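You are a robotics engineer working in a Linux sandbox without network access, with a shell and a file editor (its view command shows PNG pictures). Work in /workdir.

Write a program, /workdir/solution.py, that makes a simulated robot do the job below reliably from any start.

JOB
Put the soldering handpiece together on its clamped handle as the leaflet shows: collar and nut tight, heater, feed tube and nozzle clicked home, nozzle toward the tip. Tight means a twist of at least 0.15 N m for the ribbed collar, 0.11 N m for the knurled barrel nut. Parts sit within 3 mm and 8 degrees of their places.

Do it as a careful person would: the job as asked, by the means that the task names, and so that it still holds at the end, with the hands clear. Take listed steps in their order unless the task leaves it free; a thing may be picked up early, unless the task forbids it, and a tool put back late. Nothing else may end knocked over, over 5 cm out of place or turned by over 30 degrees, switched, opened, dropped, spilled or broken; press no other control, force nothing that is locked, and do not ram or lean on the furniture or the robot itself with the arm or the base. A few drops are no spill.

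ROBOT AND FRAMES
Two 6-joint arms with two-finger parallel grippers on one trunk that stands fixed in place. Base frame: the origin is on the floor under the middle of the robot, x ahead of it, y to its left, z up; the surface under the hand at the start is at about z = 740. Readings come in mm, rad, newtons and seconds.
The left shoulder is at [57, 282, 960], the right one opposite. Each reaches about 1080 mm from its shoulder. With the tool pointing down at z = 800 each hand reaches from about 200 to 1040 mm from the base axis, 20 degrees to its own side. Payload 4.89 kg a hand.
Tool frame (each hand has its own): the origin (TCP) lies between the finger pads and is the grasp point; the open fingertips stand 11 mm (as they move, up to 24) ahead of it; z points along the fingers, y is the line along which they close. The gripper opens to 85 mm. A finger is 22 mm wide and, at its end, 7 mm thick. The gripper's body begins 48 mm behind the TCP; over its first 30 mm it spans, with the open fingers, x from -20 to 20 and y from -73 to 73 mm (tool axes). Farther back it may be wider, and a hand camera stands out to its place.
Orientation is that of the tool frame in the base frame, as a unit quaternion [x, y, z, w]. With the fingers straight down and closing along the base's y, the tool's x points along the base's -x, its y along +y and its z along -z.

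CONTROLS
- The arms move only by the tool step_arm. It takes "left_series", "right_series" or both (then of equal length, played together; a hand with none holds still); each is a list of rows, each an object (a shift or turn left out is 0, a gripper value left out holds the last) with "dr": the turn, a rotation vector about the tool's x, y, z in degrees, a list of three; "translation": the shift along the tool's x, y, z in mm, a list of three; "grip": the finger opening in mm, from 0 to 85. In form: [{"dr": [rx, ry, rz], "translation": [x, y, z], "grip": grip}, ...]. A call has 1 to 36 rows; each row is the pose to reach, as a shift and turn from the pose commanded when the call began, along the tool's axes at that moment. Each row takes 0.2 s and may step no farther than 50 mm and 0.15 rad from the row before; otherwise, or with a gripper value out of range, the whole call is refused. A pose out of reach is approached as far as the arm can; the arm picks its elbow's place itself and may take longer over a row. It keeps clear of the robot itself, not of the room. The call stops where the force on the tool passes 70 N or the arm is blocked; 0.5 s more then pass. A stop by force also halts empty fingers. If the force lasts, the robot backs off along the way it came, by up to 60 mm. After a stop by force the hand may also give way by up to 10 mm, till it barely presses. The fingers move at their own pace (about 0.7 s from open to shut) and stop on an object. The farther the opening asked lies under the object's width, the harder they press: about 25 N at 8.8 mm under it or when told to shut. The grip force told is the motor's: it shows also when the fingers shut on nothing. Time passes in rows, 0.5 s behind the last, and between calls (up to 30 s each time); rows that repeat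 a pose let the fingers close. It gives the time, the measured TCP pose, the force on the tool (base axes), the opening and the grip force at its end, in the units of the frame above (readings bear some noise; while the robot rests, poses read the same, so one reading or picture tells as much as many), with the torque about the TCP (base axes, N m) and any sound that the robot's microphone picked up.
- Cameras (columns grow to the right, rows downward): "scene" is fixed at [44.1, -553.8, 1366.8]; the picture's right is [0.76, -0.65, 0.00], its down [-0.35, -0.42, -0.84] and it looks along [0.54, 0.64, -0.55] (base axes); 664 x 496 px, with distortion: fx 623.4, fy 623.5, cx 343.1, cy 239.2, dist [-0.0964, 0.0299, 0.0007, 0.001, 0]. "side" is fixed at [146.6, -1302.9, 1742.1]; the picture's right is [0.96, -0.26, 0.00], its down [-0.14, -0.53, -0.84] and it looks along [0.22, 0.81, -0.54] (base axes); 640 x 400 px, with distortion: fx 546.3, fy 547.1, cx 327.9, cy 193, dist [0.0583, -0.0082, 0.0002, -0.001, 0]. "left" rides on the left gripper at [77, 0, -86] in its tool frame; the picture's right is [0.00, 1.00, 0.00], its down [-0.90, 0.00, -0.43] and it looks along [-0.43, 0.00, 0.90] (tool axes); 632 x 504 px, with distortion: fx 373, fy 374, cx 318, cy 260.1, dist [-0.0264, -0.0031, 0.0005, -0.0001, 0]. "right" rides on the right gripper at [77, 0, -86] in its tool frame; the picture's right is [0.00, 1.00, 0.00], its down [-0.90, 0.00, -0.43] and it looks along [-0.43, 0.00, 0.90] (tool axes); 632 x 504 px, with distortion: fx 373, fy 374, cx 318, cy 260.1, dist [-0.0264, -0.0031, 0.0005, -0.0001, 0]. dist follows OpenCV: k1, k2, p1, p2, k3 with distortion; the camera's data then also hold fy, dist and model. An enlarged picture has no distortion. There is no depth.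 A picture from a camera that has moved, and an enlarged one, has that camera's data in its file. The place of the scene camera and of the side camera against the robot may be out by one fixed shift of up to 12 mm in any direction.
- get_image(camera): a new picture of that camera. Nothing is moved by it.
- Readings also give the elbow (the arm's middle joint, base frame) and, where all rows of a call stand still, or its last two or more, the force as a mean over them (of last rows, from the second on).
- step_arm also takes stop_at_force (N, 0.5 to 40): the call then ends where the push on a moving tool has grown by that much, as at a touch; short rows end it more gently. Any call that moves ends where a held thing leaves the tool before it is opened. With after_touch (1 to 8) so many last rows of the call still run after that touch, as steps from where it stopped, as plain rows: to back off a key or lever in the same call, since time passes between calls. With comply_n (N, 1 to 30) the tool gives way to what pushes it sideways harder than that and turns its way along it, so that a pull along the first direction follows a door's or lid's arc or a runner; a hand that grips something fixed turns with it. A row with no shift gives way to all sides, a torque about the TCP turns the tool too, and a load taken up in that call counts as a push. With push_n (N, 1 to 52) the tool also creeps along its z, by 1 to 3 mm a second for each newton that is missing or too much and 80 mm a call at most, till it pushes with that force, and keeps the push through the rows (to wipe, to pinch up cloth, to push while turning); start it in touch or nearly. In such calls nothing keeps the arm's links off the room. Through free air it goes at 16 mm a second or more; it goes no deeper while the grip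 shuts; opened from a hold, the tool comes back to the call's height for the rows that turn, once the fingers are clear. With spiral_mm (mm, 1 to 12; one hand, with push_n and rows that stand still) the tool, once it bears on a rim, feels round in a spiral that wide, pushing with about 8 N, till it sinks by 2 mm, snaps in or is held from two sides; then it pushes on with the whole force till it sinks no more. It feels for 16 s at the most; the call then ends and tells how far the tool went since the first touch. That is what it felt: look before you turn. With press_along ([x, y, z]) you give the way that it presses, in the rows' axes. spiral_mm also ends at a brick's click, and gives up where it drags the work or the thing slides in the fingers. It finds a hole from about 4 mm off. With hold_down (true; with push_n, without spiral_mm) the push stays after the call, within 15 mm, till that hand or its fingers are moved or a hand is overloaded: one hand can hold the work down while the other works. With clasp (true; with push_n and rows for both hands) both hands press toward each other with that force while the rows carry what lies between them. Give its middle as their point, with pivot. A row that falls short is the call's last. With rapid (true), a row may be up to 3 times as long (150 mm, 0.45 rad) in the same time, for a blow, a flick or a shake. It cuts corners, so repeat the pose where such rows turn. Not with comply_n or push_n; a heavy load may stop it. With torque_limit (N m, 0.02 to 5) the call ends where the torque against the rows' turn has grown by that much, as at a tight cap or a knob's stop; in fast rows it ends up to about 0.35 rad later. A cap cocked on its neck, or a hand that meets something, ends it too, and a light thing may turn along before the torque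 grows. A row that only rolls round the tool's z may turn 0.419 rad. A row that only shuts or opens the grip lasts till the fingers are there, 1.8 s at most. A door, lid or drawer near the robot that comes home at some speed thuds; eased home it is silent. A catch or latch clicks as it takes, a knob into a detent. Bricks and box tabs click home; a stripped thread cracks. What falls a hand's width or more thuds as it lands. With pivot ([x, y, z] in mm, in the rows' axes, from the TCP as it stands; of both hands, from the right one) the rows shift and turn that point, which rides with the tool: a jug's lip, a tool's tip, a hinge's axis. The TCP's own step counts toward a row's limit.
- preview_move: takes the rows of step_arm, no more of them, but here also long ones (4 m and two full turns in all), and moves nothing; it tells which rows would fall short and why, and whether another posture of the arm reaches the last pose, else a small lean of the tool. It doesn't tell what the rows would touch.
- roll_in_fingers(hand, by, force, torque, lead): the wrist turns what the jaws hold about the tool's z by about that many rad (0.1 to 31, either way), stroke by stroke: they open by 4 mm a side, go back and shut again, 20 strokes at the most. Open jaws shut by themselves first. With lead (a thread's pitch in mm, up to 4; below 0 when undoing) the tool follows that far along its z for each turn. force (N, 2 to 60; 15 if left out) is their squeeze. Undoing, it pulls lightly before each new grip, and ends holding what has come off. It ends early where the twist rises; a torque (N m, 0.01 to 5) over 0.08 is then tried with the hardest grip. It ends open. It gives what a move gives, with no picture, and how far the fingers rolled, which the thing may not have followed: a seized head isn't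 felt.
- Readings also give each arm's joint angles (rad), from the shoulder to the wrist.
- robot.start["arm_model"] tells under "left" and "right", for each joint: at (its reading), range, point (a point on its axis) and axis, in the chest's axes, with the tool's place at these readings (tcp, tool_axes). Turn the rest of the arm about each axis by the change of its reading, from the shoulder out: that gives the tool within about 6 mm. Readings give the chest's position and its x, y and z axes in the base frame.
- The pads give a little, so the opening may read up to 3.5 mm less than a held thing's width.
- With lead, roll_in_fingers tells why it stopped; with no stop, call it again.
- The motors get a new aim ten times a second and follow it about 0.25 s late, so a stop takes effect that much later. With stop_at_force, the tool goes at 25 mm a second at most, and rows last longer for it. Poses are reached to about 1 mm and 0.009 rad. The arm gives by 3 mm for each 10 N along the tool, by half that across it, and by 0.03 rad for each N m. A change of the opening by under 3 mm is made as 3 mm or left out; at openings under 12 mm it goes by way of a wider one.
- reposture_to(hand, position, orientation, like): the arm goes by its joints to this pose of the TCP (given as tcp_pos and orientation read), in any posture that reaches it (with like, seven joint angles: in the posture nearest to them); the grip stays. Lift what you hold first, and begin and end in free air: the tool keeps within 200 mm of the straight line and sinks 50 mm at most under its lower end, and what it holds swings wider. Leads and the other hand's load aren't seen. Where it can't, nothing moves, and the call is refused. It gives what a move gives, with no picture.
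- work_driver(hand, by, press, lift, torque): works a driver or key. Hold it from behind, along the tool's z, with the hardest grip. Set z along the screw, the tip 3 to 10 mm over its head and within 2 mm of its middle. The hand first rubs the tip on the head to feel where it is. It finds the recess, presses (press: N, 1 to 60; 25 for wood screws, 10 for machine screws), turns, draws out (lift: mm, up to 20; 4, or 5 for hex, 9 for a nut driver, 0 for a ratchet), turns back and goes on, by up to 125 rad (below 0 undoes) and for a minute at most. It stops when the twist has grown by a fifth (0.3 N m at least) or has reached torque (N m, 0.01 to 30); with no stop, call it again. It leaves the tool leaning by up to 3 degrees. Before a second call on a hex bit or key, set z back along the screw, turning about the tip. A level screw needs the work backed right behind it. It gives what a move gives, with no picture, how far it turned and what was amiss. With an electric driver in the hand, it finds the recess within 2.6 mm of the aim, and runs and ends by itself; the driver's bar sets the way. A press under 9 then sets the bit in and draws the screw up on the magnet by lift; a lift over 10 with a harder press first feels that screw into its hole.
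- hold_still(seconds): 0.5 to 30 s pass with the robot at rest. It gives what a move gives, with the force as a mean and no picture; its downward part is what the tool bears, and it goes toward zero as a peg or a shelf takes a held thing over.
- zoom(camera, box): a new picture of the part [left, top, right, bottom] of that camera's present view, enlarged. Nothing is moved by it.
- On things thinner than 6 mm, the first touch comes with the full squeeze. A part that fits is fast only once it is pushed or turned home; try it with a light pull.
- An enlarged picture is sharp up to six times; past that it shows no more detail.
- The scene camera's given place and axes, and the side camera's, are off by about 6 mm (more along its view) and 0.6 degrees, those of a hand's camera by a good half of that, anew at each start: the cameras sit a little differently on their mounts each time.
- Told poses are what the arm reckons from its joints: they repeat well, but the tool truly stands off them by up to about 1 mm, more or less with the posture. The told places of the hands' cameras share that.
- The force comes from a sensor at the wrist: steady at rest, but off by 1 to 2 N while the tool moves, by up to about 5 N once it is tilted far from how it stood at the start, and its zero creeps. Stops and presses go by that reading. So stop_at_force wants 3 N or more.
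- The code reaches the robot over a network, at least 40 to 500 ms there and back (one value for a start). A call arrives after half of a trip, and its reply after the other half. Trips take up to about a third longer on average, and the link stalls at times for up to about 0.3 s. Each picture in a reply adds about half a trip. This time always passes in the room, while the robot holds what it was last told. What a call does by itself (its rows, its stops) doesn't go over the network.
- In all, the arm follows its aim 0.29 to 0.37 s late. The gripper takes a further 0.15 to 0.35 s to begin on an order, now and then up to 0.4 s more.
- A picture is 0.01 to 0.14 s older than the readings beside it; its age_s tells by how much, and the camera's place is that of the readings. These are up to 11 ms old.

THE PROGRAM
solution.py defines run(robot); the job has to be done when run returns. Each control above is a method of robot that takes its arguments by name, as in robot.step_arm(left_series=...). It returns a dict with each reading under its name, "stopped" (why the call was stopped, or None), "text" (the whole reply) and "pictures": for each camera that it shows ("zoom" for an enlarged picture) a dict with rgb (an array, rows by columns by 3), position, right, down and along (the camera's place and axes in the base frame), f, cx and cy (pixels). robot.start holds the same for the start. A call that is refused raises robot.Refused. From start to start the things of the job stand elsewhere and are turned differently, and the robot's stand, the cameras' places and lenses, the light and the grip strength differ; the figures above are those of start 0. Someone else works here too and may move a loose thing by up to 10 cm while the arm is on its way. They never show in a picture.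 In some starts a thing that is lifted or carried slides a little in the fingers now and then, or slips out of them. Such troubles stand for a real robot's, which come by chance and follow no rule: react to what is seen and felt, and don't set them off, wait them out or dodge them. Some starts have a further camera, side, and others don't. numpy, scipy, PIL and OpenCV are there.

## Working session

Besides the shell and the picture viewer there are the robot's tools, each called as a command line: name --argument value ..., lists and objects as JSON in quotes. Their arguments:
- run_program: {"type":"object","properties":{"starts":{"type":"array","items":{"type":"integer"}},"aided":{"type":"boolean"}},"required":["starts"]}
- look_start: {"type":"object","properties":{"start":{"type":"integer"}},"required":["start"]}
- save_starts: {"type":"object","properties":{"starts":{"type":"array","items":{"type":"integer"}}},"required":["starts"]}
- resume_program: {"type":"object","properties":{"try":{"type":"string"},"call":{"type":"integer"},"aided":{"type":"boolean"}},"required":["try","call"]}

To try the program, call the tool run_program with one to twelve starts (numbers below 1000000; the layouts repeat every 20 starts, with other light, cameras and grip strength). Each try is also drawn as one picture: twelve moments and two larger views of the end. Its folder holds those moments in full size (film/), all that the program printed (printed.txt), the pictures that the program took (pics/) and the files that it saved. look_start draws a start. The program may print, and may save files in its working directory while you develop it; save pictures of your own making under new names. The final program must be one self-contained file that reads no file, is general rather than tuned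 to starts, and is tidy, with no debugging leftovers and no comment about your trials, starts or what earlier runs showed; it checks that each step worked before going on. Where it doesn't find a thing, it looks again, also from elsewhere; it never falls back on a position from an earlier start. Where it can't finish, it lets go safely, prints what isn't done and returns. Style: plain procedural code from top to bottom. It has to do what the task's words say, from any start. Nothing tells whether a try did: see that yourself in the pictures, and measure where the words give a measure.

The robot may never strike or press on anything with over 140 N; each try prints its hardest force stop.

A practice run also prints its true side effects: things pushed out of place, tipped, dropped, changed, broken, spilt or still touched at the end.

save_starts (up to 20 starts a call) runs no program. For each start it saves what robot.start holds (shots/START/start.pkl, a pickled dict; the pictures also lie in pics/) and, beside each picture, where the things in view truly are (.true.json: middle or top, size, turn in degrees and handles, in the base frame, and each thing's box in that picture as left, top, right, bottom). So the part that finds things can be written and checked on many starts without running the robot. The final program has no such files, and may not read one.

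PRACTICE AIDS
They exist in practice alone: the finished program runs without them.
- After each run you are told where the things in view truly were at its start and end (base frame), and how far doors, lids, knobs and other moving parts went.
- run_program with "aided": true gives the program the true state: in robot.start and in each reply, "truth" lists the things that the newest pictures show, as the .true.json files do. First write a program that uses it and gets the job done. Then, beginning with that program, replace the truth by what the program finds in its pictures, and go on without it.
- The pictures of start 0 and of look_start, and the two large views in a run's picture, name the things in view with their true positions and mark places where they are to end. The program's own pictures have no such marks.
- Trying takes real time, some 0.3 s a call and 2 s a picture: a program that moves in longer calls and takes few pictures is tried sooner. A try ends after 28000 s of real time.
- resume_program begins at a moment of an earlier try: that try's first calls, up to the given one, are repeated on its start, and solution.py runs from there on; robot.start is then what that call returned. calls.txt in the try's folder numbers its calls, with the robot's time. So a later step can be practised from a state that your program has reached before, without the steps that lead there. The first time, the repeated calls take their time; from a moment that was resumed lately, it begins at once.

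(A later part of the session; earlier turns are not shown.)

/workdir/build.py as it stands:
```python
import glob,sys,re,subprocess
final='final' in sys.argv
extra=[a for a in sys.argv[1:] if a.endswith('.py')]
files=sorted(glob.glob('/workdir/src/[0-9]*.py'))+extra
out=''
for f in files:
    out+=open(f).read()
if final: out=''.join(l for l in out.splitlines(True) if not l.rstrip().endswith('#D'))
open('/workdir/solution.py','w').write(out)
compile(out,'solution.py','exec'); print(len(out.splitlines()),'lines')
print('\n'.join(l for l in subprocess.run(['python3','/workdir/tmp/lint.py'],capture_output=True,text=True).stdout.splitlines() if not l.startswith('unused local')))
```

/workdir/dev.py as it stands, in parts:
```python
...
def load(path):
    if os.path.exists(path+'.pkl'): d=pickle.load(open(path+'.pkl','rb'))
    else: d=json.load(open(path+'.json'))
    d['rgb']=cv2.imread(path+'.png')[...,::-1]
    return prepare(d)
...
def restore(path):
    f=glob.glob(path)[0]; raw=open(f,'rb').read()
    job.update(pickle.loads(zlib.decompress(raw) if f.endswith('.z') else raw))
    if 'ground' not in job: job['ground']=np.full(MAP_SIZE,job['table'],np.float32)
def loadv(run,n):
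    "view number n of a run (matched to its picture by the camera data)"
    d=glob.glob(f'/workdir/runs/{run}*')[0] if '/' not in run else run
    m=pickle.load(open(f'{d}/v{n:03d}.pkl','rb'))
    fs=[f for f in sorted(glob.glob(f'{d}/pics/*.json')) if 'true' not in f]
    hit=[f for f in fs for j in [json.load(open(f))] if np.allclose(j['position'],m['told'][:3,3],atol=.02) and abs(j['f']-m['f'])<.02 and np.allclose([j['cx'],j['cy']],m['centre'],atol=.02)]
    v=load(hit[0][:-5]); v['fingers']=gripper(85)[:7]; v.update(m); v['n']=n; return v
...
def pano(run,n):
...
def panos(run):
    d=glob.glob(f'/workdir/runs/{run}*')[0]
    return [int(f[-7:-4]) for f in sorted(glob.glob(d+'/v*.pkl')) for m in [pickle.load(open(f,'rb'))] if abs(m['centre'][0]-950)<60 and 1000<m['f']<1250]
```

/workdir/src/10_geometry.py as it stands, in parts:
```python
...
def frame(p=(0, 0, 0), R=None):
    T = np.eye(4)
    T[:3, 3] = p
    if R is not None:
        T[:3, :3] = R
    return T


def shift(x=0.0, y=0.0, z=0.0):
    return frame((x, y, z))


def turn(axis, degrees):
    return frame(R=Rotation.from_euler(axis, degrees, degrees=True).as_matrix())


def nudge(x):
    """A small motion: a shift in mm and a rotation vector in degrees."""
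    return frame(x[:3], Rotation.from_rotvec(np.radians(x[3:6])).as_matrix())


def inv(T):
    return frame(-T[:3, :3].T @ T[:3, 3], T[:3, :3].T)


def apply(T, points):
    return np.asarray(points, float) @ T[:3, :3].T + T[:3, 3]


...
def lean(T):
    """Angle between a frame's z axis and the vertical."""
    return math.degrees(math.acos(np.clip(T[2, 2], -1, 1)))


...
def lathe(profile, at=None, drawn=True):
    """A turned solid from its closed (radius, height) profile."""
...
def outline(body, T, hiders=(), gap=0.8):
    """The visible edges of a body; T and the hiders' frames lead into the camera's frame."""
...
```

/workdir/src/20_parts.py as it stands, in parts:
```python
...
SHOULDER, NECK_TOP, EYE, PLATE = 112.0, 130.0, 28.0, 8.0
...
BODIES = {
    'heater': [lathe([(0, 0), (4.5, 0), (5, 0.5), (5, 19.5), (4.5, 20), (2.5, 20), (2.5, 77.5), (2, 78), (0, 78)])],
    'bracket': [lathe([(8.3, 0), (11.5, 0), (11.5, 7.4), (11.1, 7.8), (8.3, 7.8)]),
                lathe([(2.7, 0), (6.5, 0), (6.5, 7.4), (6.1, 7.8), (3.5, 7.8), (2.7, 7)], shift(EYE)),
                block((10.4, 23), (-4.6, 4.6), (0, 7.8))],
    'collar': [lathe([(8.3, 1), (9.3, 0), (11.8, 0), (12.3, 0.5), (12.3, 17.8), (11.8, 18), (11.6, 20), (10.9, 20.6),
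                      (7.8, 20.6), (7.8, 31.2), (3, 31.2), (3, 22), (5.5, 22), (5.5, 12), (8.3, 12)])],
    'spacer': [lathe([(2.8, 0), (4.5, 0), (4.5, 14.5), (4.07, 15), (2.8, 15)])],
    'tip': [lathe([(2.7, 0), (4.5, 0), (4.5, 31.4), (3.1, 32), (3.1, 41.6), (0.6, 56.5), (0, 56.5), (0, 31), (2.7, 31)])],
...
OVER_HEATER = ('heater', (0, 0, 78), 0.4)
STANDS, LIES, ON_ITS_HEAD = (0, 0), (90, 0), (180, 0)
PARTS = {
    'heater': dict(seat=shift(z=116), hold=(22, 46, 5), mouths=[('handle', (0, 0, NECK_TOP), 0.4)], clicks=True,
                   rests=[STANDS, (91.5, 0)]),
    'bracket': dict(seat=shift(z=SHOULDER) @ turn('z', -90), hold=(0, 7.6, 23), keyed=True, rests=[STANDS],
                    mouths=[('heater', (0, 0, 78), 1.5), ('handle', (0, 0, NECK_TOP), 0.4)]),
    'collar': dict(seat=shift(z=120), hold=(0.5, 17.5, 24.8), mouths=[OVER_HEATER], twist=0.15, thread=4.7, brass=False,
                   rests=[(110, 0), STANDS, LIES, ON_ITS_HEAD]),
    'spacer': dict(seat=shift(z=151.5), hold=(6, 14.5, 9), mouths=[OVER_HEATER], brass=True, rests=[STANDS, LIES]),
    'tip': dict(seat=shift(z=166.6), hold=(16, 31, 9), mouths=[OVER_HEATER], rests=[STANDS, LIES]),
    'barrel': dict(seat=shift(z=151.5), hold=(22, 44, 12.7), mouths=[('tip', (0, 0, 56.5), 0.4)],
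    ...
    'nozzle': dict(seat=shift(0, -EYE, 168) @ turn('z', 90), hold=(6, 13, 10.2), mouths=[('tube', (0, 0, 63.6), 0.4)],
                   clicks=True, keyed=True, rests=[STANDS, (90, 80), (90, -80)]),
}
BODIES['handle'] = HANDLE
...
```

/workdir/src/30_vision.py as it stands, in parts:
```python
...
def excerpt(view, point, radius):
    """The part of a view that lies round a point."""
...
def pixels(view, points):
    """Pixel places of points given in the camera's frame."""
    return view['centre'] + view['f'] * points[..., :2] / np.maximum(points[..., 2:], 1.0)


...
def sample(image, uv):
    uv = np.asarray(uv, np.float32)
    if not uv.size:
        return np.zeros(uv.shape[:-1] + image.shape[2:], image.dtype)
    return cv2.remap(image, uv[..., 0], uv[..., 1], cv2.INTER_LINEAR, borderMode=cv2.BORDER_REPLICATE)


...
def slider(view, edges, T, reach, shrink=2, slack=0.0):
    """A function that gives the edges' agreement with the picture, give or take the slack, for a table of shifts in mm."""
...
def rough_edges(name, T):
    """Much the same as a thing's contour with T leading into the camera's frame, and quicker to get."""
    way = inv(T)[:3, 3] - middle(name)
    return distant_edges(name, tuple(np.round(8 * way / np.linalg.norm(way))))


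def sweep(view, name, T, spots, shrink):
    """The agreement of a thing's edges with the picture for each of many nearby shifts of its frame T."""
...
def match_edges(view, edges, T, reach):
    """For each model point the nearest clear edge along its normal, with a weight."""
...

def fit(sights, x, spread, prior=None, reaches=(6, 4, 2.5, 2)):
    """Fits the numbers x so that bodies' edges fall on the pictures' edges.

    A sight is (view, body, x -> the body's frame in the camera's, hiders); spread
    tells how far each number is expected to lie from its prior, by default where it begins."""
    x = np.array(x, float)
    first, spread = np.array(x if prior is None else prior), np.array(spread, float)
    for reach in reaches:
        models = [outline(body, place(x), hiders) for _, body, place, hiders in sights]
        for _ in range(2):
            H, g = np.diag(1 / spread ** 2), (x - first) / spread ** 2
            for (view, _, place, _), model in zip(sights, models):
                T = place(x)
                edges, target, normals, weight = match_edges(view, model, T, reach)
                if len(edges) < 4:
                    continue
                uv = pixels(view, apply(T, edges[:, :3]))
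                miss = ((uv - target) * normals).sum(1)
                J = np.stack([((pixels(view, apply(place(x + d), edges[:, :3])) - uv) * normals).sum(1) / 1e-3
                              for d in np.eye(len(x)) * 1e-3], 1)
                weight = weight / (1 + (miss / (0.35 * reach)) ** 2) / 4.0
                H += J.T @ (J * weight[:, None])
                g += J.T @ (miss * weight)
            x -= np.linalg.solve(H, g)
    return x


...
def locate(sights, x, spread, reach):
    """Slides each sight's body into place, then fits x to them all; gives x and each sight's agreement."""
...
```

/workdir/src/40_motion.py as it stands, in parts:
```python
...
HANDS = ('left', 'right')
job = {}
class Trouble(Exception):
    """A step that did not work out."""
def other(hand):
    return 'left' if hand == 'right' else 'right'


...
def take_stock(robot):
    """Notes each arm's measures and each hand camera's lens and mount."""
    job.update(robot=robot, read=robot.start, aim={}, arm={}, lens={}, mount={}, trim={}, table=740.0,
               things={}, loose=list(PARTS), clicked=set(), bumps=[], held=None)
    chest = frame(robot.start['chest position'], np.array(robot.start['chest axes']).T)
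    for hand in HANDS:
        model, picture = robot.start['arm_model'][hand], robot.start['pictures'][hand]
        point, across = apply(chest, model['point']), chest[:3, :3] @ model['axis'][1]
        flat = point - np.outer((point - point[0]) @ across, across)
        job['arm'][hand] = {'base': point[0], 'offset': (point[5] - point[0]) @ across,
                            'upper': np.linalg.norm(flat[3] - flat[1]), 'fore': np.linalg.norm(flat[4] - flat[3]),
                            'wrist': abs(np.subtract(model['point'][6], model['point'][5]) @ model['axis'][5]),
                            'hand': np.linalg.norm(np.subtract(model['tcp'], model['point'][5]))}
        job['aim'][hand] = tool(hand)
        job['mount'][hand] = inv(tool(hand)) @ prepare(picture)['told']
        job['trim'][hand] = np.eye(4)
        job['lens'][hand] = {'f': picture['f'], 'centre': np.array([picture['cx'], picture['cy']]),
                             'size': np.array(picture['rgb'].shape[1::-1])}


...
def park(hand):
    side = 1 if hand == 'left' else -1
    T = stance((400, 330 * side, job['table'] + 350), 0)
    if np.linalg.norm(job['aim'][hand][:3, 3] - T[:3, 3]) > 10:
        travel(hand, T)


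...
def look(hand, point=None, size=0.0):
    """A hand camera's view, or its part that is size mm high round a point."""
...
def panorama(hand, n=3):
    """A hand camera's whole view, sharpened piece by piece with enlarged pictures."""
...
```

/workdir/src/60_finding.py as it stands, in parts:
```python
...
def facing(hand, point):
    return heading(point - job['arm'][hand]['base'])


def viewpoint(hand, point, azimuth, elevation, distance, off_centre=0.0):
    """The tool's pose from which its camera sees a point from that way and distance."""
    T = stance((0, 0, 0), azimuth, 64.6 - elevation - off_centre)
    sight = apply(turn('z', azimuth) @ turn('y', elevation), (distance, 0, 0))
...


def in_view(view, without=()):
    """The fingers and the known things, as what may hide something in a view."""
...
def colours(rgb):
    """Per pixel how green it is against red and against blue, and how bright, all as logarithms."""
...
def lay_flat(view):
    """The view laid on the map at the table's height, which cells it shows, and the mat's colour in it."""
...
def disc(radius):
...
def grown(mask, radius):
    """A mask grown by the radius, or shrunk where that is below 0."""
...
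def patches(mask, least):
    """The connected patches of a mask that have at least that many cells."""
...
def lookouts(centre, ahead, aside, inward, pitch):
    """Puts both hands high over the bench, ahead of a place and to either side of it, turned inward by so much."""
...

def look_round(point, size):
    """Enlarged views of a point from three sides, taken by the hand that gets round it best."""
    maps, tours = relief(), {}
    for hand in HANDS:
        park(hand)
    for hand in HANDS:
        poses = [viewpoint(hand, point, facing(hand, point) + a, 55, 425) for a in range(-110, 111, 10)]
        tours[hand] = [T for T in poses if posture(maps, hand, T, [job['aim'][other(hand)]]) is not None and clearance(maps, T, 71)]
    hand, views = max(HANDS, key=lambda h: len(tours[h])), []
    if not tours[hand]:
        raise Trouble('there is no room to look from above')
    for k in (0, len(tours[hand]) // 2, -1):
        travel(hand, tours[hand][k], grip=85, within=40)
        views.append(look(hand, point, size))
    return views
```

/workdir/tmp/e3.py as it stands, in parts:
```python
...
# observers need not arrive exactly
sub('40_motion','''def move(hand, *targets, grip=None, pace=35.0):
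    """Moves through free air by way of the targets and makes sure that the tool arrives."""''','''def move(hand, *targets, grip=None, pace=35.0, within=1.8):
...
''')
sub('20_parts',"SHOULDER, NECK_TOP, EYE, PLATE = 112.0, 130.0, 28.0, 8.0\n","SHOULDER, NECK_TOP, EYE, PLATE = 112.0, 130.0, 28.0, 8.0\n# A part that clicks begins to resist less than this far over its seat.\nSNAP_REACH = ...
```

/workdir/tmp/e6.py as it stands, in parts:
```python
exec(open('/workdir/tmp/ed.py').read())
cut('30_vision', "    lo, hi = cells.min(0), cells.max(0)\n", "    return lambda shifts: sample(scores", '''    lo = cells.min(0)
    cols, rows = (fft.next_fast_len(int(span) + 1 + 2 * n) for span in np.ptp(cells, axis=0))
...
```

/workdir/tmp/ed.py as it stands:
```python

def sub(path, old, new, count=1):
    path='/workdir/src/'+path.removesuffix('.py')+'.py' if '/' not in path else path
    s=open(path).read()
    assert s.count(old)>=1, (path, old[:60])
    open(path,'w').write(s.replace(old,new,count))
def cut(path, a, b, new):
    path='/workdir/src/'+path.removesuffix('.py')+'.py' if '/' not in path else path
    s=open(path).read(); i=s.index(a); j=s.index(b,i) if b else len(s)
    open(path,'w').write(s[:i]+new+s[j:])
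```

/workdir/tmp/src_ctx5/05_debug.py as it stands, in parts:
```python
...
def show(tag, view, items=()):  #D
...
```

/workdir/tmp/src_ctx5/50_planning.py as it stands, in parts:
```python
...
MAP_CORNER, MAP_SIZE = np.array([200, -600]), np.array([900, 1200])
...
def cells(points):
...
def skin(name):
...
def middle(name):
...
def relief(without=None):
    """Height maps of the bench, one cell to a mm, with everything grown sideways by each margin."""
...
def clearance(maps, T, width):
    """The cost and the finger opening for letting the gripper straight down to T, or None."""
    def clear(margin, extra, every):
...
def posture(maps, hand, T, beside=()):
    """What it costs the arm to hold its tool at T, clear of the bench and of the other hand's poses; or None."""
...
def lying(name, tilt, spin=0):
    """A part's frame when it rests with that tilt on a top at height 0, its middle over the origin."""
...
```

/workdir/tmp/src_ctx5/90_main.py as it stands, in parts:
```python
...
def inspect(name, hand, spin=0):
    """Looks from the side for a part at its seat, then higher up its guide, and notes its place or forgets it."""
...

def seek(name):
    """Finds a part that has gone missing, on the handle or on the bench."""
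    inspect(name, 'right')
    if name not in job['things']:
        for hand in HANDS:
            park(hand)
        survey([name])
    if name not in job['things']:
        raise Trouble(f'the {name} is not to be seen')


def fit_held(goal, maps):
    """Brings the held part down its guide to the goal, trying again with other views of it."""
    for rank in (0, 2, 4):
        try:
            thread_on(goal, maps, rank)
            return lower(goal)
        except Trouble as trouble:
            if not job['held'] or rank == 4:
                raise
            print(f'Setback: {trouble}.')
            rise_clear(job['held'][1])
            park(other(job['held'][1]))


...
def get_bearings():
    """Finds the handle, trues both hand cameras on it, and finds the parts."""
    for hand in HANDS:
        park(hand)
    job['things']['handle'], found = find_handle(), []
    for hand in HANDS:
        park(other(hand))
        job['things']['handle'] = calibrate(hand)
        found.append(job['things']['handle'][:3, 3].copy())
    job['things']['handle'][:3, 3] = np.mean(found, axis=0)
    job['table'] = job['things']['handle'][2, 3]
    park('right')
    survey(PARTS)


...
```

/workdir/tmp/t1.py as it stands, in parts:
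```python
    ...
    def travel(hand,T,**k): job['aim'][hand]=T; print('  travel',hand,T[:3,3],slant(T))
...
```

```bash
cd /workdir && cp -r src tmp/src_ctx7 && cat > tmp/e7.py <<'E'
exec(open('/workdir/tmp/ed.py').read())
sub('20_parts', "[lathe([(8.3, 0), (11.5, 0), (11.5, 7.4), (11.1, 7.8), (8.3, 7.8)]),", "[lathe([(8.3, 0.6), (8.9, 0), (11.1, 0), (11.5, 0.4), (11.5, 7.4), (11.1, 7.8), (8.3, 7.8)]),")
sub('20_parts', "lathe([(2.8, 0), (4.5, 0), (4.5, 14.5),", "lathe([(2.8, 0.7), (3.5, 0), (4.07, 0), (4.5, 0.5), (4.5, 14.5),")
sub('20_parts', """keyed=True, rests=[STANDS],
                    mouths=[('heater', (0, 0, 78), 1.5), ('handle', (0, 0, NECK_TOP), 0.4)]),""", """keyed=True,
                    mouths=[('heater', (0, 0, 78), 1.5), ('handle', (0, 0, NECK_TOP), 0.4)],
                    rests=[STANDS, ON_ITS_HEAD, (90, 80), (90, -80)]),""")
sub('20_parts', "mouths=[OVER_HEATER], brass=True, rests=[STANDS, LIES]),", "mouths=[OVER_HEATER], brass=True,\n                   rests=[STANDS, LIES, ON_ITS_HEAD]),")
sub('20_parts', "rests=[STANDS, (90, 80), (90, -80)]),\n}", "rests=[STANDS, (90, 80), (90, -80), (120, 120), (120, -120), (130, 180)]),\n}")
sub('40_motion', "things={}, loose=list(PARTS),", "things={}, first={}, loose=list(PARTS),")
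cut('60_finding', 'def look_round', None, '''def look_round(point, size):
    """Enlarged views of a point from three sides, taken by the hand that gets round it best."""
    maps, tours = relief(), {hand: [] for hand in HANDS}
    for hand in HANDS:
        park(hand)
    for hand, azimuth in itertools.product(HANDS, range(-110, 111, 10)):
        poses = [viewpoint(hand, point, facing(hand, point) + azimuth, 55, distance) for distance in (330, 425)]
        tours[hand] += [T for T in poses if posture(maps, hand, T, [job['aim'][other(hand)]]) is not None
                        and (clearance(maps, T, 71) or [1])[0] == 0][:1]
    hand, views = max(HANDS, key=lambda h: len(tours[h])), []
    for k in (0, len(tours[hand]) // 2, -1) if tours[hand] else ():
        travel(hand, tours[hand][k], grip=85, within=40)
        views.append(look(hand, point, size))
    return views
''')
open('/workdir/src/65_survey.py','w').write('''

# ---------------------------------------------------------------- the survey of the bench

def footprint(name, T, above=-1e3):
    mask, points = np.zeros(MAP_SIZE, bool), apply(T, skin(name))
    mask[cells(points[points[:, 2] > job['table'] + above])] = True
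    return mask


def taken():
    """The cells on which loose parts are known to be."""
    return np.any([np.zeros(MAP_SIZE, bool)] + [footprint(name, T) for name, T in job['things'].items() if name in job['loose']], axis=0)


def in_most(views, masks):
    """The cells that are marked in the masks of most of the views that show them."""
    shown = np.sum([view['seen'] for view in views], axis=0)
    marked = np.sum([view['seen'] & mask for view, mask in zip(views, masks)], axis=0)
    return marked >= np.maximum(1, np.minimum(shown, 0.5 * shown + 0.9))


def map_bench(views):
    """Notes how high the bench stands under the loose things; gives the cells where a small thing shows."""
    (bare, pale), odd = np.zeros((2, *MAP_SIZE), bool), []
    for view in views:
        tint = colours(view['flat']) - view['mat']
        green = np.hypot(tint[..., 0], tint[..., 1]) < 0.2
        stands_out = np.linalg.norm(colours(view['flat']) - colours(cv2.medianBlur(view['flat'], 45)), axis=2) > 0.16
        bare |= view['seen'] & green
        pale |= view['seen'] & ~green & (tint[..., 2] > 0.1) & (tint[..., 1] < 0.2)
        odd.append(grown(grown(view['seen'] & stands_out, 10), -6))
    bare = grown(max(patches(grown(bare, -1), 1), key=np.count_nonzero), 1)
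    shown = np.any([view['seen'] for view in views], axis=0)
    clamp = grown(footprint('handle', job['things']['handle']), 1)
    ground, wide = np.where(clamp, PLATE, 0).astype(np.float32), np.zeros(MAP_SIZE, bool)
    for patch in patches(grown(~bare & ~grown(clamp, 4), -15), 1):
        patch = grown(patch, 15)
        if patch.sum() > 40000 or not shown[patch].all():
            wide |= grown(patch, 8) & ~bare
        elif patch.sum() > 2500:
            corners = cv2.boxPoints(cv2.minAreaRect(cv2.findNonZero(np.uint8(patch))))
            cv2.fillConvexPoly(ground, corners.round().astype(np.int32), PLATE)
    # Wide things count as 40 mm high; from a wide pale one, as a leaflet, a steep slope rises away from the robot.
    ground[wide], sheets = 40, np.zeros(MAP_SIZE, np.uint8)
    for patch in patches(grown(wide & pale, 2), 3000):
        if grown(patch, -22).any():
            cv2.fillConvexPoly(sheets, cv2.convexHull(cv2.findNonZero(np.uint8(patch))), 1)
    slope = np.minimum(2.0 * np.cumsum(np.maximum.accumulate(sheets, axis=0), axis=0), 270)
    job['ground'] = job['table'] + np.where(slope > 0, slope + 5, ground).astype(np.float32)
    job['left_end'] = MAP_CORNER[1] + np.flatnonzero(bare.sum(0) > 40)[-1]
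    jaws = grown(footprint('handle', job['things']['handle'], 12), 3)
    return in_most(views, odd) & ~grown(wide, 9) & ~jaws


def altered(views):
    """The cells that look different from how they did in the first survey."""
    masks = []
    for view, (flat, seen) in zip(views, job['before']):
        now, before, both = colours(view['flat']), colours(flat), view['seen'] & seen
        now -= np.median((now - before)[both], axis=0)
        excess = np.maximum(now - cv2.dilate(before, disc(1)), cv2.erode(before, disc(1)) - now).max(2)
        masks.append(grown(cv2.blur(np.float32(both & (excess > 0.1)), (3, 3)) > 0.4, 7))
    return in_most(views[:len(masks)], masks) & (job['ground'] < job['table'] + 20)


def brassy(view, name, T):
    """Whether the yellowest of a part's place in a view is as far from grey as brass is."""
    uv = pixels(view, apply(inv(view['eye']) @ T, skin(name)[::7]))
    tint = colours(sample(view['rgb'], uv[None]))[0]
    return np.percentile(tint[:, 1] / 1.5 - tint[:, 0], 85) > 0.4


def settle(views, name, T):
    """Fits a loose part's frame in several views, each of which may be a little out.

    Gives its agreement in the best two, the frame, and how many of its edges lie right on edges in the pictures."""
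    centre = frame(apply(T, middle(name)))

    def posed(x):
        return centre @ nudge(x[:6]) @ inv(centre) @ T

    sights = [(view, BODIES[name], lambda x, k=k, view=view: shift(*x[6 + 2 * k:8 + 2 * k]) @ inv(view['eye']) @ posed(x),
               in_view(view, [name])) for k, view in enumerate(views)]
    upright = abs(T[2, 2]) > 0.999
    spread = [2, 2] + ([1, 0.01, 0.01] if upright else [3, 4, 4]) + [6] + [1.2] * 2 * len(views)
    x, scores = locate(sights, np.zeros(len(spread)), spread, 4)
    score = np.sort(scores)[-2:].mean()
    if 'brass' in PARTS[name]:
        score -= 0.3 * (PARTS[name]['brass'] != (np.mean([brassy(view, name, posed(x)) for view in views]) >= 0.5))
    gaps = apply(posed(x), skin(name))[:, 2].min() - job['table'] - np.array([0, PLATE])
    gap = gaps[np.abs(gaps).argmin()]
    print('      ', name, centre[:3, 3], 'tilt %.0f' % lean(T), '%.2f' % score, x[:6])  #D
    return score, shift(z=-gap * (gap < 3.5)) @ posed(x), sum(hits(view, body, place(x), hiders) for view, body, place, hiders in sights)


def guesses(views, name, rests, spots):
    """The few frames at which a part's outline lies best on the edges in two of the views."""
    places = np.argwhere(spots[::2, ::2]) * 2
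    tiles = np.unique(places // 70, axis=0, return_inverse=True)[1].ravel()
    found = []
    for tile in (places[tiles == k] for k in set(tiles)):
        points = np.column_stack([tile + MAP_CORNER, job['ground'][tuple(tile.T)]])
        mine = [view for view in views if view['seen'][tuple(tile.T)].any()]
        for tilt, spin in rests:
            for yaw in [0] if tilt % 180 == 0 and not PARTS[name].get('keyed') else range(0, 360, 15):
                T = turn('z', yaw) @ lying(name, tilt, spin)
                scores = np.sort([np.zeros(len(tile))] + [sweep(view, name, T, points, 3) * view['seen'][tuple(tile.T)]
                                                          for view in mine], axis=0)[-2:].sum(0)
                found.append((scores.max(), frame(points[scores.argmax()]) @ T))
    best = []
    for score, T in sorted(found, key=lambda f: -f[0]):
        if len(best) < 3 + len(rests) and sum(np.linalg.norm(apply(T - U, middle(name))) < 12 for U in best) < min(2, len(rests)):
            best.append(T)
    return best


def check(views, name, T):
    """Fits a guess at a loose part in all views that show it; gives its agreement and its frame."""
    centre = frame(apply(T, middle(name)))
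    views = [excerpt(view, centre[:3, 3], middle(name)[2] + 40) for view in views if view['seen'][cells(centre[None, :3, 3])][0]]
    if len(views) < 2:
        return 0.0, T
    best = settle(views, name, T)[:2]
    for yaw in (7, -7) if PARTS[name].get('keyed') or abs(T[2, 2]) < 0.98 else ():
        if 0.42 < best[0] < 0.72:
            best = max(best, settle(views, name, centre @ turn('z', yaw) @ inv(centre) @ T)[:2], key=lambda f: f[0])
    return best


def recognise(views, found, least):
    """Gives parts the places that bear them out well enough; the clearest matches choose first."""
    for score, T, name in sorted(found, key=lambda f: -f[0]):
        if score > least and name not in job['things'] and (footprint(name, T) & taken()).sum() < 12:
            job['things'][name] = T
            print('found', name, '%.2f' % score, apply(T, middle(name)), 'tilt %.0f' % lean(T))  #D


def attitudes(name):
    """Turns in which a fallen part may rest, flat or leaning on something."""
    yaws = range(0, 360, 6)
    for tilt, spin in PARTS[name]['rests']:
        if tilt % 180:
            yield from (turn('z', yaw) @ turn('y', tilt + more) @ turn('z', spin) for yaw in yaws for more in (-11, 0, 11))
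        else:
            yield from (turn('z', yaw) @ turn('y', tilt) for yaw in (yaws if PARTS[name].get('keyed') else [0]))


def search(views, name, point):
    """The few frames near a point, however turned, at which a part's outline lies best on the edges of all views."""
    def tried(R, near, reach, shrink):
        T = frame((*near[:2], 0), R[:3, :3]) @ frame(-middle(name))
        T = shift(z=job['table'] - apply(T, marks)[:, 2].min()) @ T
        ticks = np.linspace(-reach, reach, 31)
        shifts = np.stack(np.meshgrid(ticks, ticks, (0, PLATE)), -1).reshape(31, -1, 3)
        scores = sum(slider(view, rough_edges(name, at), at, reach + PLATE, shrink, 1.6)(shifts @ view['eye'][:3, :3])
                     for view, at in ((view, inv(view['eye']) @ T) for view in views))
        return scores.max(), frame(shifts.reshape(-1, 3)[scores.argmax()]) @ T

    marks, best = skin(name)[::9], []
    for _, T in sorted((tried(R, point, 19, 4) for R in attitudes(name)), key=lambda t: -t[0]):
        if len(best) < 6 and all(np.abs(apply(T - U, marks)).max() > 7 for U in best):
            best.append(T)
    for k, step in itertools.product(range(len(best)), (8, 8, 4, 4, 2)):
        ticks = (0, -step, step)
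        turns = [nudge((0, 0, 0, *a)) for a in itertools.product(ticks, ticks, ticks if PARTS[name].get('keyed') else [0])]
        best[k] = max((tried(best[k] @ R, apply(best[k], middle(name)), 5, 3) for R in turns), key=lambda t: t[0])[1]
    return best


def scrutinise(name, point):
    """Looks round a point for a part, and notes how it lies where that is clear."""
    views = look_round(point, max(80, 2 * middle(name)[2] + 45))
    if views:
        best = max((settle(views, name, T) for T in search(views, name, point)), key=lambda f: f[0])
        score, T, _ = max(best, settle(views, name, best[1] @ frame(2 * middle(name)) @ turn('x', 180)), key=lambda f: f[2])
        for view in views: show('round', view, [(BODIES[name], inv(view['eye']) @ T, ())])  #D
        recognise(views, [(score, T, name)], 0.52)


def pursue(views, name, spots):
    """Has a close look at the likeliest of the spots for a part till it is found; strikes out those that were looked at."""
    found = [check(views, name, T) for T in guesses(views, name, PARTS[name]['rests'], spots & ~grown(taken(), 3))]
    for score, T in sorted(found, key=lambda f: -f[0]):
        place = footprint(name, T)
        if name not in job['things'] and score > 0.2 and (spots & place).any():
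            scrutinise(name, apply(T, middle(name)))
            spots &= ~grown(place, 8)


def survey(wanted):
    """Seeks the loose parts, from further lookouts till the wanted ones are found. The first survey also maps the bench."""
    views, left = [], {name: np.ones(MAP_SIZE, bool) for name in wanted}
    for k, lookout in enumerate(((-190, 150, 0, 0), (60, 200, 90, 0), (-20, 150, 0, -5), (-260, 260, 0, -12))):
        for hand in HANDS:
            park(hand)
        lookouts(job['things']['handle'][:2, 3], *lookout)
        for hand in HANDS:
            views.append(panorama(hand))
            views[-1].update(zip(('flat', 'seen', 'mat'), lay_flat(views[-1])))
        if k == 0:
            continue
        if not job['first']:
            job.update(spots=map_bench(views), before=[(view['flat'], view['seen']) for view in views])
        changed = altered(views) if job['first'] else job['spots']
        recognise(views, [(*check(views, name, job['things'].pop(name)), name) for name in job['loose'] if name in job['things']], 0.62)
        # Parts that rest as they usually do are taken on trust, unless it is one that has gone astray.
        missing = [name for name in job['loose'] if name not in job['things'] and not (job['first'] and name in wanted)]
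        recognise(views, [(*check(views, name, T), name) for name in missing
                          for T in guesses(views, name, PARTS[name]['rests'][:1], changed & ~grown(taken(), 5))], 0.68)
        for name in (name for name in wanted if name not in job['things']):
            spots = changed | (grown(footprint(name, job['first'][name]), 4) if name in job['first'] else job['spots'])
            spots &= left[name]
            pursue(views, name, spots)
            left[name] &= spots | ~changed
        if all(name in job['things'] for name in wanted):
            return
''')
sub('30_vision', 'def fit(sights', '''def hits(view, body, T, hiders):
    """How many more of a body's edge points lie right on an edge of the picture than would by chance."""
    model = outline(body, T, hiders, 0.4)
    edges, target, normals, weight = match_edges(view, model, T, 2)
    miss = ((pixels(view, apply(T, edges[:, :3])) - target) * normals).sum(1)
    return weight @ np.exp(-miss ** 2 / 2) - 0.4 * len(model)


def fit(sights''')
E
./py tmp/e7.py; cat tmp/f8.py
```

```text
from tmp.sv import *
import sys,builtins,io,contextlib
for s in map(int,sys.argv[1:]):
    views=survey_data(s); t=time.process_time(); job['loose']=list(PARTS)
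    buf=io.StringIO()
    with contextlib.redirect_stdout(buf): recognise(views,map_bench(views))
    open(f'tmp/rec{s}.txt','w').write(buf.getvalue())
    tr=truth(s); sc={l.split()[1]:l.split()[2] for l in buf.getvalue().splitlines() if l.startswith('found')}
    print(s,'%.0fs'%(time.process_time()-t),job['left_end'],' | '.join('%s %s d%.0f t%.0f'%(n[:4],sc[n],np.linalg.norm(apply(job['things'][n],middle(n))[:2]-tr[n]['centre'][:2]),lean(job['things'][n])) if n in job['things'] else n+' MISSING' for n in PARTS),flush=True)
    pickle.dump(dict(job),open(f'tmp/job{s}.pkl','wb'))
```

```bash
cd /workdir && cat > tmp/e8.py <<'E'
exec(open('/workdir/tmp/ed.py').read())
sub('40_motion', "things={}, first={}, loose=list(PARTS),", "things={}, loose=list(PARTS),")
sub('60_finding', '''        views.append(look(hand, point, size))
    return views''', '''        views.append(look(hand, point, size))
    park(hand)
    return views''')
cut('65_survey', 'def recognise(', 'def attitudes', '''def admit(found, least):
    """Gives parts the places that bear them out well enough; the clearest matches choose first."""
    for score, T, name in sorted(found, key=lambda f: -f[0]):
        if score > least and name not in job['things'] and (footprint(name, T) & taken()).sum() < 12:
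            job['things'][name] = T
            print('found', name, '%.2f' % score, apply(T, middle(name)), 'tilt %.0f' % lean(T))  #D


def recognise(views, names, spots):
    """Checks that parts are where they were, and seeks the others at the spots, resting as they usually do."""
    admit([(*check(views, name, job['things'].pop(name)), name) for name in names if name in job['things']], 0.62)
    admit([(*check(views, name, T), name) for name in names if name not in job['things']
           for T in guesses(views, name, PARTS[name]['rests'][:1], spots & ~grown(taken(), 5))], 0.68)


''')
sub('65_survey', "recognise(views, [(score, T, name)], 0.52)", "admit([(score, T, name)], 0.52)")
cut('65_survey', 'def pursue(', None, '''def pursue(views, name, spots, tried):
    """Has a close look at the likeliest of the spots that have not been tried, till the part is found."""
    found = [check(views, name, T) for T in guesses(views, name, PARTS[name]['rests'], spots & ~grown(taken(), 3))]
    for score, T in sorted(found, key=lambda f: -f[0]):
        point = apply(T, middle(name))
        if name not in job['things'] and score > 0.2 and all(np.linalg.norm((point - p)[:2]) > 14 for p in tried):
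            tried.append(point)
            scrutinise(name, point)


def overviews():
    """Yields a growing list of sharp views of the whole bench, first from four lookouts, then from further ones."""
    views = []
    for hand in HANDS:
        park(hand)
    for lookout in ((-190, 150, 0, 0), (60, 200, 90, 0), (-20, 150, 0, -5), (-260, 260, 0, -12)):
        lookouts(job['things']['handle'][:2, 3], *lookout)
        for hand in HANDS:
            views.append(panorama(hand))
            views[-1].update(zip(('flat', 'seen', 'mat'), lay_flat(views[-1])))
        if len(views) >= 4:
            yield views


def survey():
    """Maps the bench and finds the parts on it."""
    tried = {name: [] for name in PARTS}
    for views in overviews():
        spots = map_bench(views)
        recognise(views, PARTS, spots)
        for name in (name for name in PARTS if name not in job['things']):
            pursue(views, name, spots, tried[name])
        job['before'] = [(view['flat'], view['seen']) for view in views]
        job['haunts'] = {name: grown(footprint(name, job['things'][name]), 4) if name in job['things'] else spots for name in PARTS}
        if all(name in job['things'] for name in PARTS):
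            return


def retrace(name):
    """Seeks a part that has gone astray where the bench has changed, and where the part was at first."""
    tried = []
    for views in overviews():
        changed = altered(views)
        recognise(views, [n for n in job['loose'] if n != name], changed)
        pursue(views, name, changed | job['haunts'][name], tried)
        if name in job['things']:
            return
    raise Trouble(f'the {name} is not to be seen')
''')
cut('90_main', "def seek(name)", "def fit_held", "")
sub('90_main', '''            if name not in job['things']:
                seek(name)
''', '''            if name not in job['things']:
                inspect(name, 'right')
            if name not in job['things']:
                retrace(name)
''')
sub('90_main', "    park('right')\n    survey(PARTS)", "    survey()")
E
./py tmp/e8.py; python3 build.py; cat tmp/sv.py; cat > tmp/f9.py <<'E'
# offline: first survey on stored panoramas, then re-finding in the drop data
exec(open('/workdir/dev.py').read())
import sys,io,contextlib
def getviews(run,ns):
    vs=[pano(run,n) for n in ns]
    for v in vs: v.update(zip(('flat','seen','mat'),lay_flat(v)))
    return vs
for s in sys.argv[1:]:
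    run=f'020_start{s}'; d='runs/'+run; restore(d+'/s*_surveyed*'); r=pickle.load(open(d+'/record.pkl','rb'))
    old=dict(job['things']); job['things']={'handle':old['handle']}; ns=panos(run); buf=io.StringIO(); t0=time.process_time()
    n0=int(glob.glob(d+'/s*_surveyed*')[0].split('/')[-1][1:4]); later=[n for n in ns if n>n0]
    views=getviews(run,ns[:4])
    with contextlib.redirect_stdout(buf): spots=map_bench(views); recognise(views,PARTS,spots)
    sc={l.split()[1]:l.split()[2] for l in buf.getvalue().splitlines() if l.startswith('found')}
    print(s,'%.0fs'%(time.process_time()-t0),' '.join('%s %s d%.0f'%(n[:4],sc[n],np.linalg.norm(apply(job['things'][n]-old[n],middle(n)))) if n in sc else n+' MISSING' for n in PARTS),flush=True)
    job['before']=[(v['flat'],v['seen']) for v in views]
    haunts={n:grown(footprint(n,old[n]),4) for n in PARTS}
    views=getviews(run,later[:4]); changed=altered(views)
    # true poses from the close views
    job['things']={'handle':old['handle']}; T={}
    for n in r['close']:
        look_round=lambda p,size:[loadv(d,k) for k in r['close'][n]]
        show=lambda *a:None
        with contextlib.redirect_stdout(buf): scrutinise(n,np.array(r['truth'][n]['centre']))
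        if n in job['things']: T[n]=job['things'].pop(n)
    pickle.dump(dict(job,things=dict(T,handle=old['handle']),before=None),open(f'tmp/drop{s}.pkl','wb'))
    out=[]; real=scrutinise
    for n in r['close']:
        if n not in T: out.append(n+':NOT-SCRUTINISED'); continue
        job['things']={k:v for k,v in T.items() if k!=n}|{'handle':old['handle']}; ds=[]
        def scrutinise(name,p):
            ds.append(np.linalg.norm((p-apply(T[n],middle(n)))[:2]))
            if ds[-1]<19: job['things'][n]=T[n]
        with contextlib.redirect_stdout(buf): pursue(views,n,changed|haunts[n],[])
        out.append('%s t%.0f/%d %s%s'%(n[:4],lean(T[n]),r['truth'][n]['tilt'],[round(x) for x in ds],'' if n in job['things'] else ' MISSED'))
    scrutinise=real
    print('    ',' | '.join(out),'%.0fs'%(time.process_time()-t0),flush=True)
E
(./py tmp/f9.py 60 64 65 66 67 69 > tmp/o1.txt 2>&1 &  ./py tmp/f9.py 70 71 73 74 75 88 > tmp/o2.txt 2>&1; wait); cat tmp/o1.txt tmp/o2.txt
```

```text
1768 lines
unused top: {'run'}
from dev import *
import dev,time
TRUE = {'heater': 'ceramic heater', 'bracket': 'feed bracket', 'collar': 'ribbed collar', 'spacer': 'brass spacer', 'tip': 'soldering tip',
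        'barrel': 'steel barrel', 'nut': 'knurled barrel nut', 'tube': 'feed tube', 'nozzle': 'bent nozzle'}
STARTS=(20,23,24,25,26,28,31,32,34,35,36)
def survey_data(s):
    d=f'runs/016_start{s}'; restore(d+'/s033*'); views=[]
    for k in (0,1):
        for h in HANDS:
            v=pickle.load(open(f'{d}/p{k}_{h}.pkl','rb')); rgb=cv2.imread(f'{d}/p{k}_{h}.png')[...,::-1].copy()
            v.update(rgb=rgb,tone=tones(rgb)); edge_field(v,3); del v['tone']; views.append(v)
    return views
def truth(s):
    th={}
    for f in glob.glob(f'shots/{s%20}/pics/*.true.json'):
        for t in json.load(open(f))['things']: th[t['name']]=t
    return {n:th[t] for n,t in TRUE.items() if t in th}
Still running in the background as job /tmp/bash_jobs.1000/2850060e1fbc (pid 7515).
```

```bash
cd /workdir && cat tmp/o1.txt tmp/o2.txt
```

```text
60 37s heat 0.74 d0 brac 0.81 d0 coll 0.78 d0 spac 0.93 d0 tip 0.73 d0 barr 0.88 d0 nut 0.92 d0 tube 0.75 d0 nozz 0.70 d0
     heat t100/100 [0] | brac t0/0 [1] | coll t102/102 [1] | spac t0/0 [1] | tip t90/90 [0] | barr t92/92 [1] | nut t2/0 [0] | tube t79/79 [0] | nozz t90/90 [1] 174s
64 37s heat 0.74 d0 brac 0.73 d0 collar MISSING spac 0.89 d0 tip 0.70 d0 barr 0.81 d0 nut 0.86 d0 tube 0.74 d0 nozz 0.71 d0
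     heat t0/0 [2] | brac t0/0 [1] | coll t0/0 [1] | spac t0/0 [2] | tip t0/0 [2] | barr t92/92 [1] | nut t178/180 [2] | tube t0/0 [1] | nozz t84/90 [2] 189s
65 44s heat 0.72 d0 brac 0.78 d0 collar MISSING spac 0.93 d0 tip 0.74 d0 barr 0.90 d0 nut 0.91 d0 tube 0.76 d0 nozz 0.71 d0
     heat t83/83 [0] | brac t180/180 [0] | coll t110/110 [182, 264, 121, 1] | spac t90/90 [2] | tip t90/90 [1] | barr t91/92 [2] | nut t2/0 [1] | tube t77/77 [1] | nozz t90/90 [0] 199s
66 38s heat 0.76 d0 brac 0.77 d0 coll 0.73 d0 spac 0.93 d0 tip 0.74 d0 barr 0.89 d0 nut 0.96 d0 tube 0.76 d0 nozzle MISSING
     heat t100/100 [2] | brac t23/23 [1] | coll t109/110 [3] | spac t180/180 [2] | tip t103/102 [2] | barr t92/92 [1] | nut t0/0 [2] | tube t90/90 [2] | nozz t130/130 [2] 185s
67 41s heat 0.77 d0 brac 0.78 d0 coll 0.86 d0 spac 0.93 d0 tip 0.76 d0 barr 0.90 d0 nut 0.93 d0 tube 0.77 d0 nozz 0.73 d0
     heat t0/0 [1] | brac t178/180 [1] | coll t110/110 [0] | spac t2/0 [1] | tip t90/90 [1] | barr t0/0 [0] | nut t0/0 [0] | tube t90/90 [1] | nozz t91/90 [0] 197s
69 40s heat 0.78 d0 brac 0.86 d0 coll 0.73 d0 spac 0.93 d0 tip 0.73 d0 barr 0.90 d0 nut 0.93 d0 tube 0.75 d0 nozz 0.73 d0
     heat t0/0 [1] | brac t0/0 [1] | coll t109/110 [0] | spac t90/90 [1] | tip t0/0 [1] | barr t82/81 [3] | nut t2/0 [2] | tube t90/90 [1] | nozz t130/130 [2] 195s
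70 40s heat 0.78 d0 brac 0.80 d0 coll 0.72 d0 spac 0.90 d0 tip 0.73 d0 barr 0.89 d0 nut 0.91 d0 tube 0.77 d0 nozz 0.73 d0
     heat t0/0 [1] | brac t90/90 [3] | coll t2/0 [1] | spac t0/0 [0] | tip t85/86 [1] | barr t0/0 [1] | nut t0/0 [0] | tube t90/90 [1] | nozz t90/90 [1] 187s
71 37s heat 0.74 d0 brac 0.80 d0 coll 0.81 d0 spac 0.90 d0 tip 0.72 d0 barr 0.88 d0 nut 0.89 d0 tube 0.76 d0 nozz 0.71 d0
     heat t0/0 [2] | brac t178/180 [3] | coll t110/110 [2] | spac t0/0 [1] | tip t90/90 [3] | barr t92/92 [2] | tube t90/90 [1] | nozz t91/90 [2] 178s
73 43s heat 0.76 d0 brac 0.76 d0 coll 0.80 d0 spac 0.94 d0 tip 0.76 d0 barr 0.90 d0 nut 0.93 d0 tube 0.76 d0 nozz 0.75 d0
     heat t0/0 [1] | brac t0/0 [1] | coll t109/110 [1] | spac t0/0 [1] | tip t81/81 [101, 124, 0] | barr t92/92 [1] | nut t90/90 [1] | tube t90/90 [126, 212, 229, 169] MISSED | nozz t118/117 [0] 184s
74 41s heat 0.79 d0 brac 0.76 d0 coll 0.78 d0 spac 0.89 d0 tip 0.75 d0 barr 0.87 d0 nut 0.92 d0 tube 0.77 d0 nozzle MISSING
     heat t0/0 [1] | brac t180/180 [1] | coll t0/0 [2] | spac t2/0 [3] | tip t97/90 [2] | barr t92/92 [4] | nut t0/0 [1] | tube t77/77 [242, 0] | nozz t91/90 [2] 205s
75 40s heat 0.78 d0 brac 0.83 d0 coll 0.76 d0 spac 0.93 d0 tip 0.74 d0 barr 0.91 d0 nut 0.93 d0 tube 0.76 d0 nozz 0.75 d0
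     heat t100/100 [3] | brac t90/90 [2] | coll t109/110 [1] | spac t90/90 [2] | tip t90/90 [1] | barr t92/92 [2] | nut t0/0 [1] | tube t90/90 [1] | nozz t100/100 [239, 4] 198s
88 43s heat 0.72 d0 brac 0.84 d0 coll 0.75 d0 spac 0.94 d0 tip 0.76 d0 barrel MISSING nut 0.92 d0 tube 0.77 d0 nozz 0.73 d0
     heat t91/92 [40, 153, 148, 142] MISSED | brac t2/0 [2] | coll t109/110 [2] | spac t0/0 [1] | tip t90/90 [2] | barr t83/84 [1] | nut t2/0 [1] | tube t90/90 [1] | nozz t91/90 [1] 198s
```

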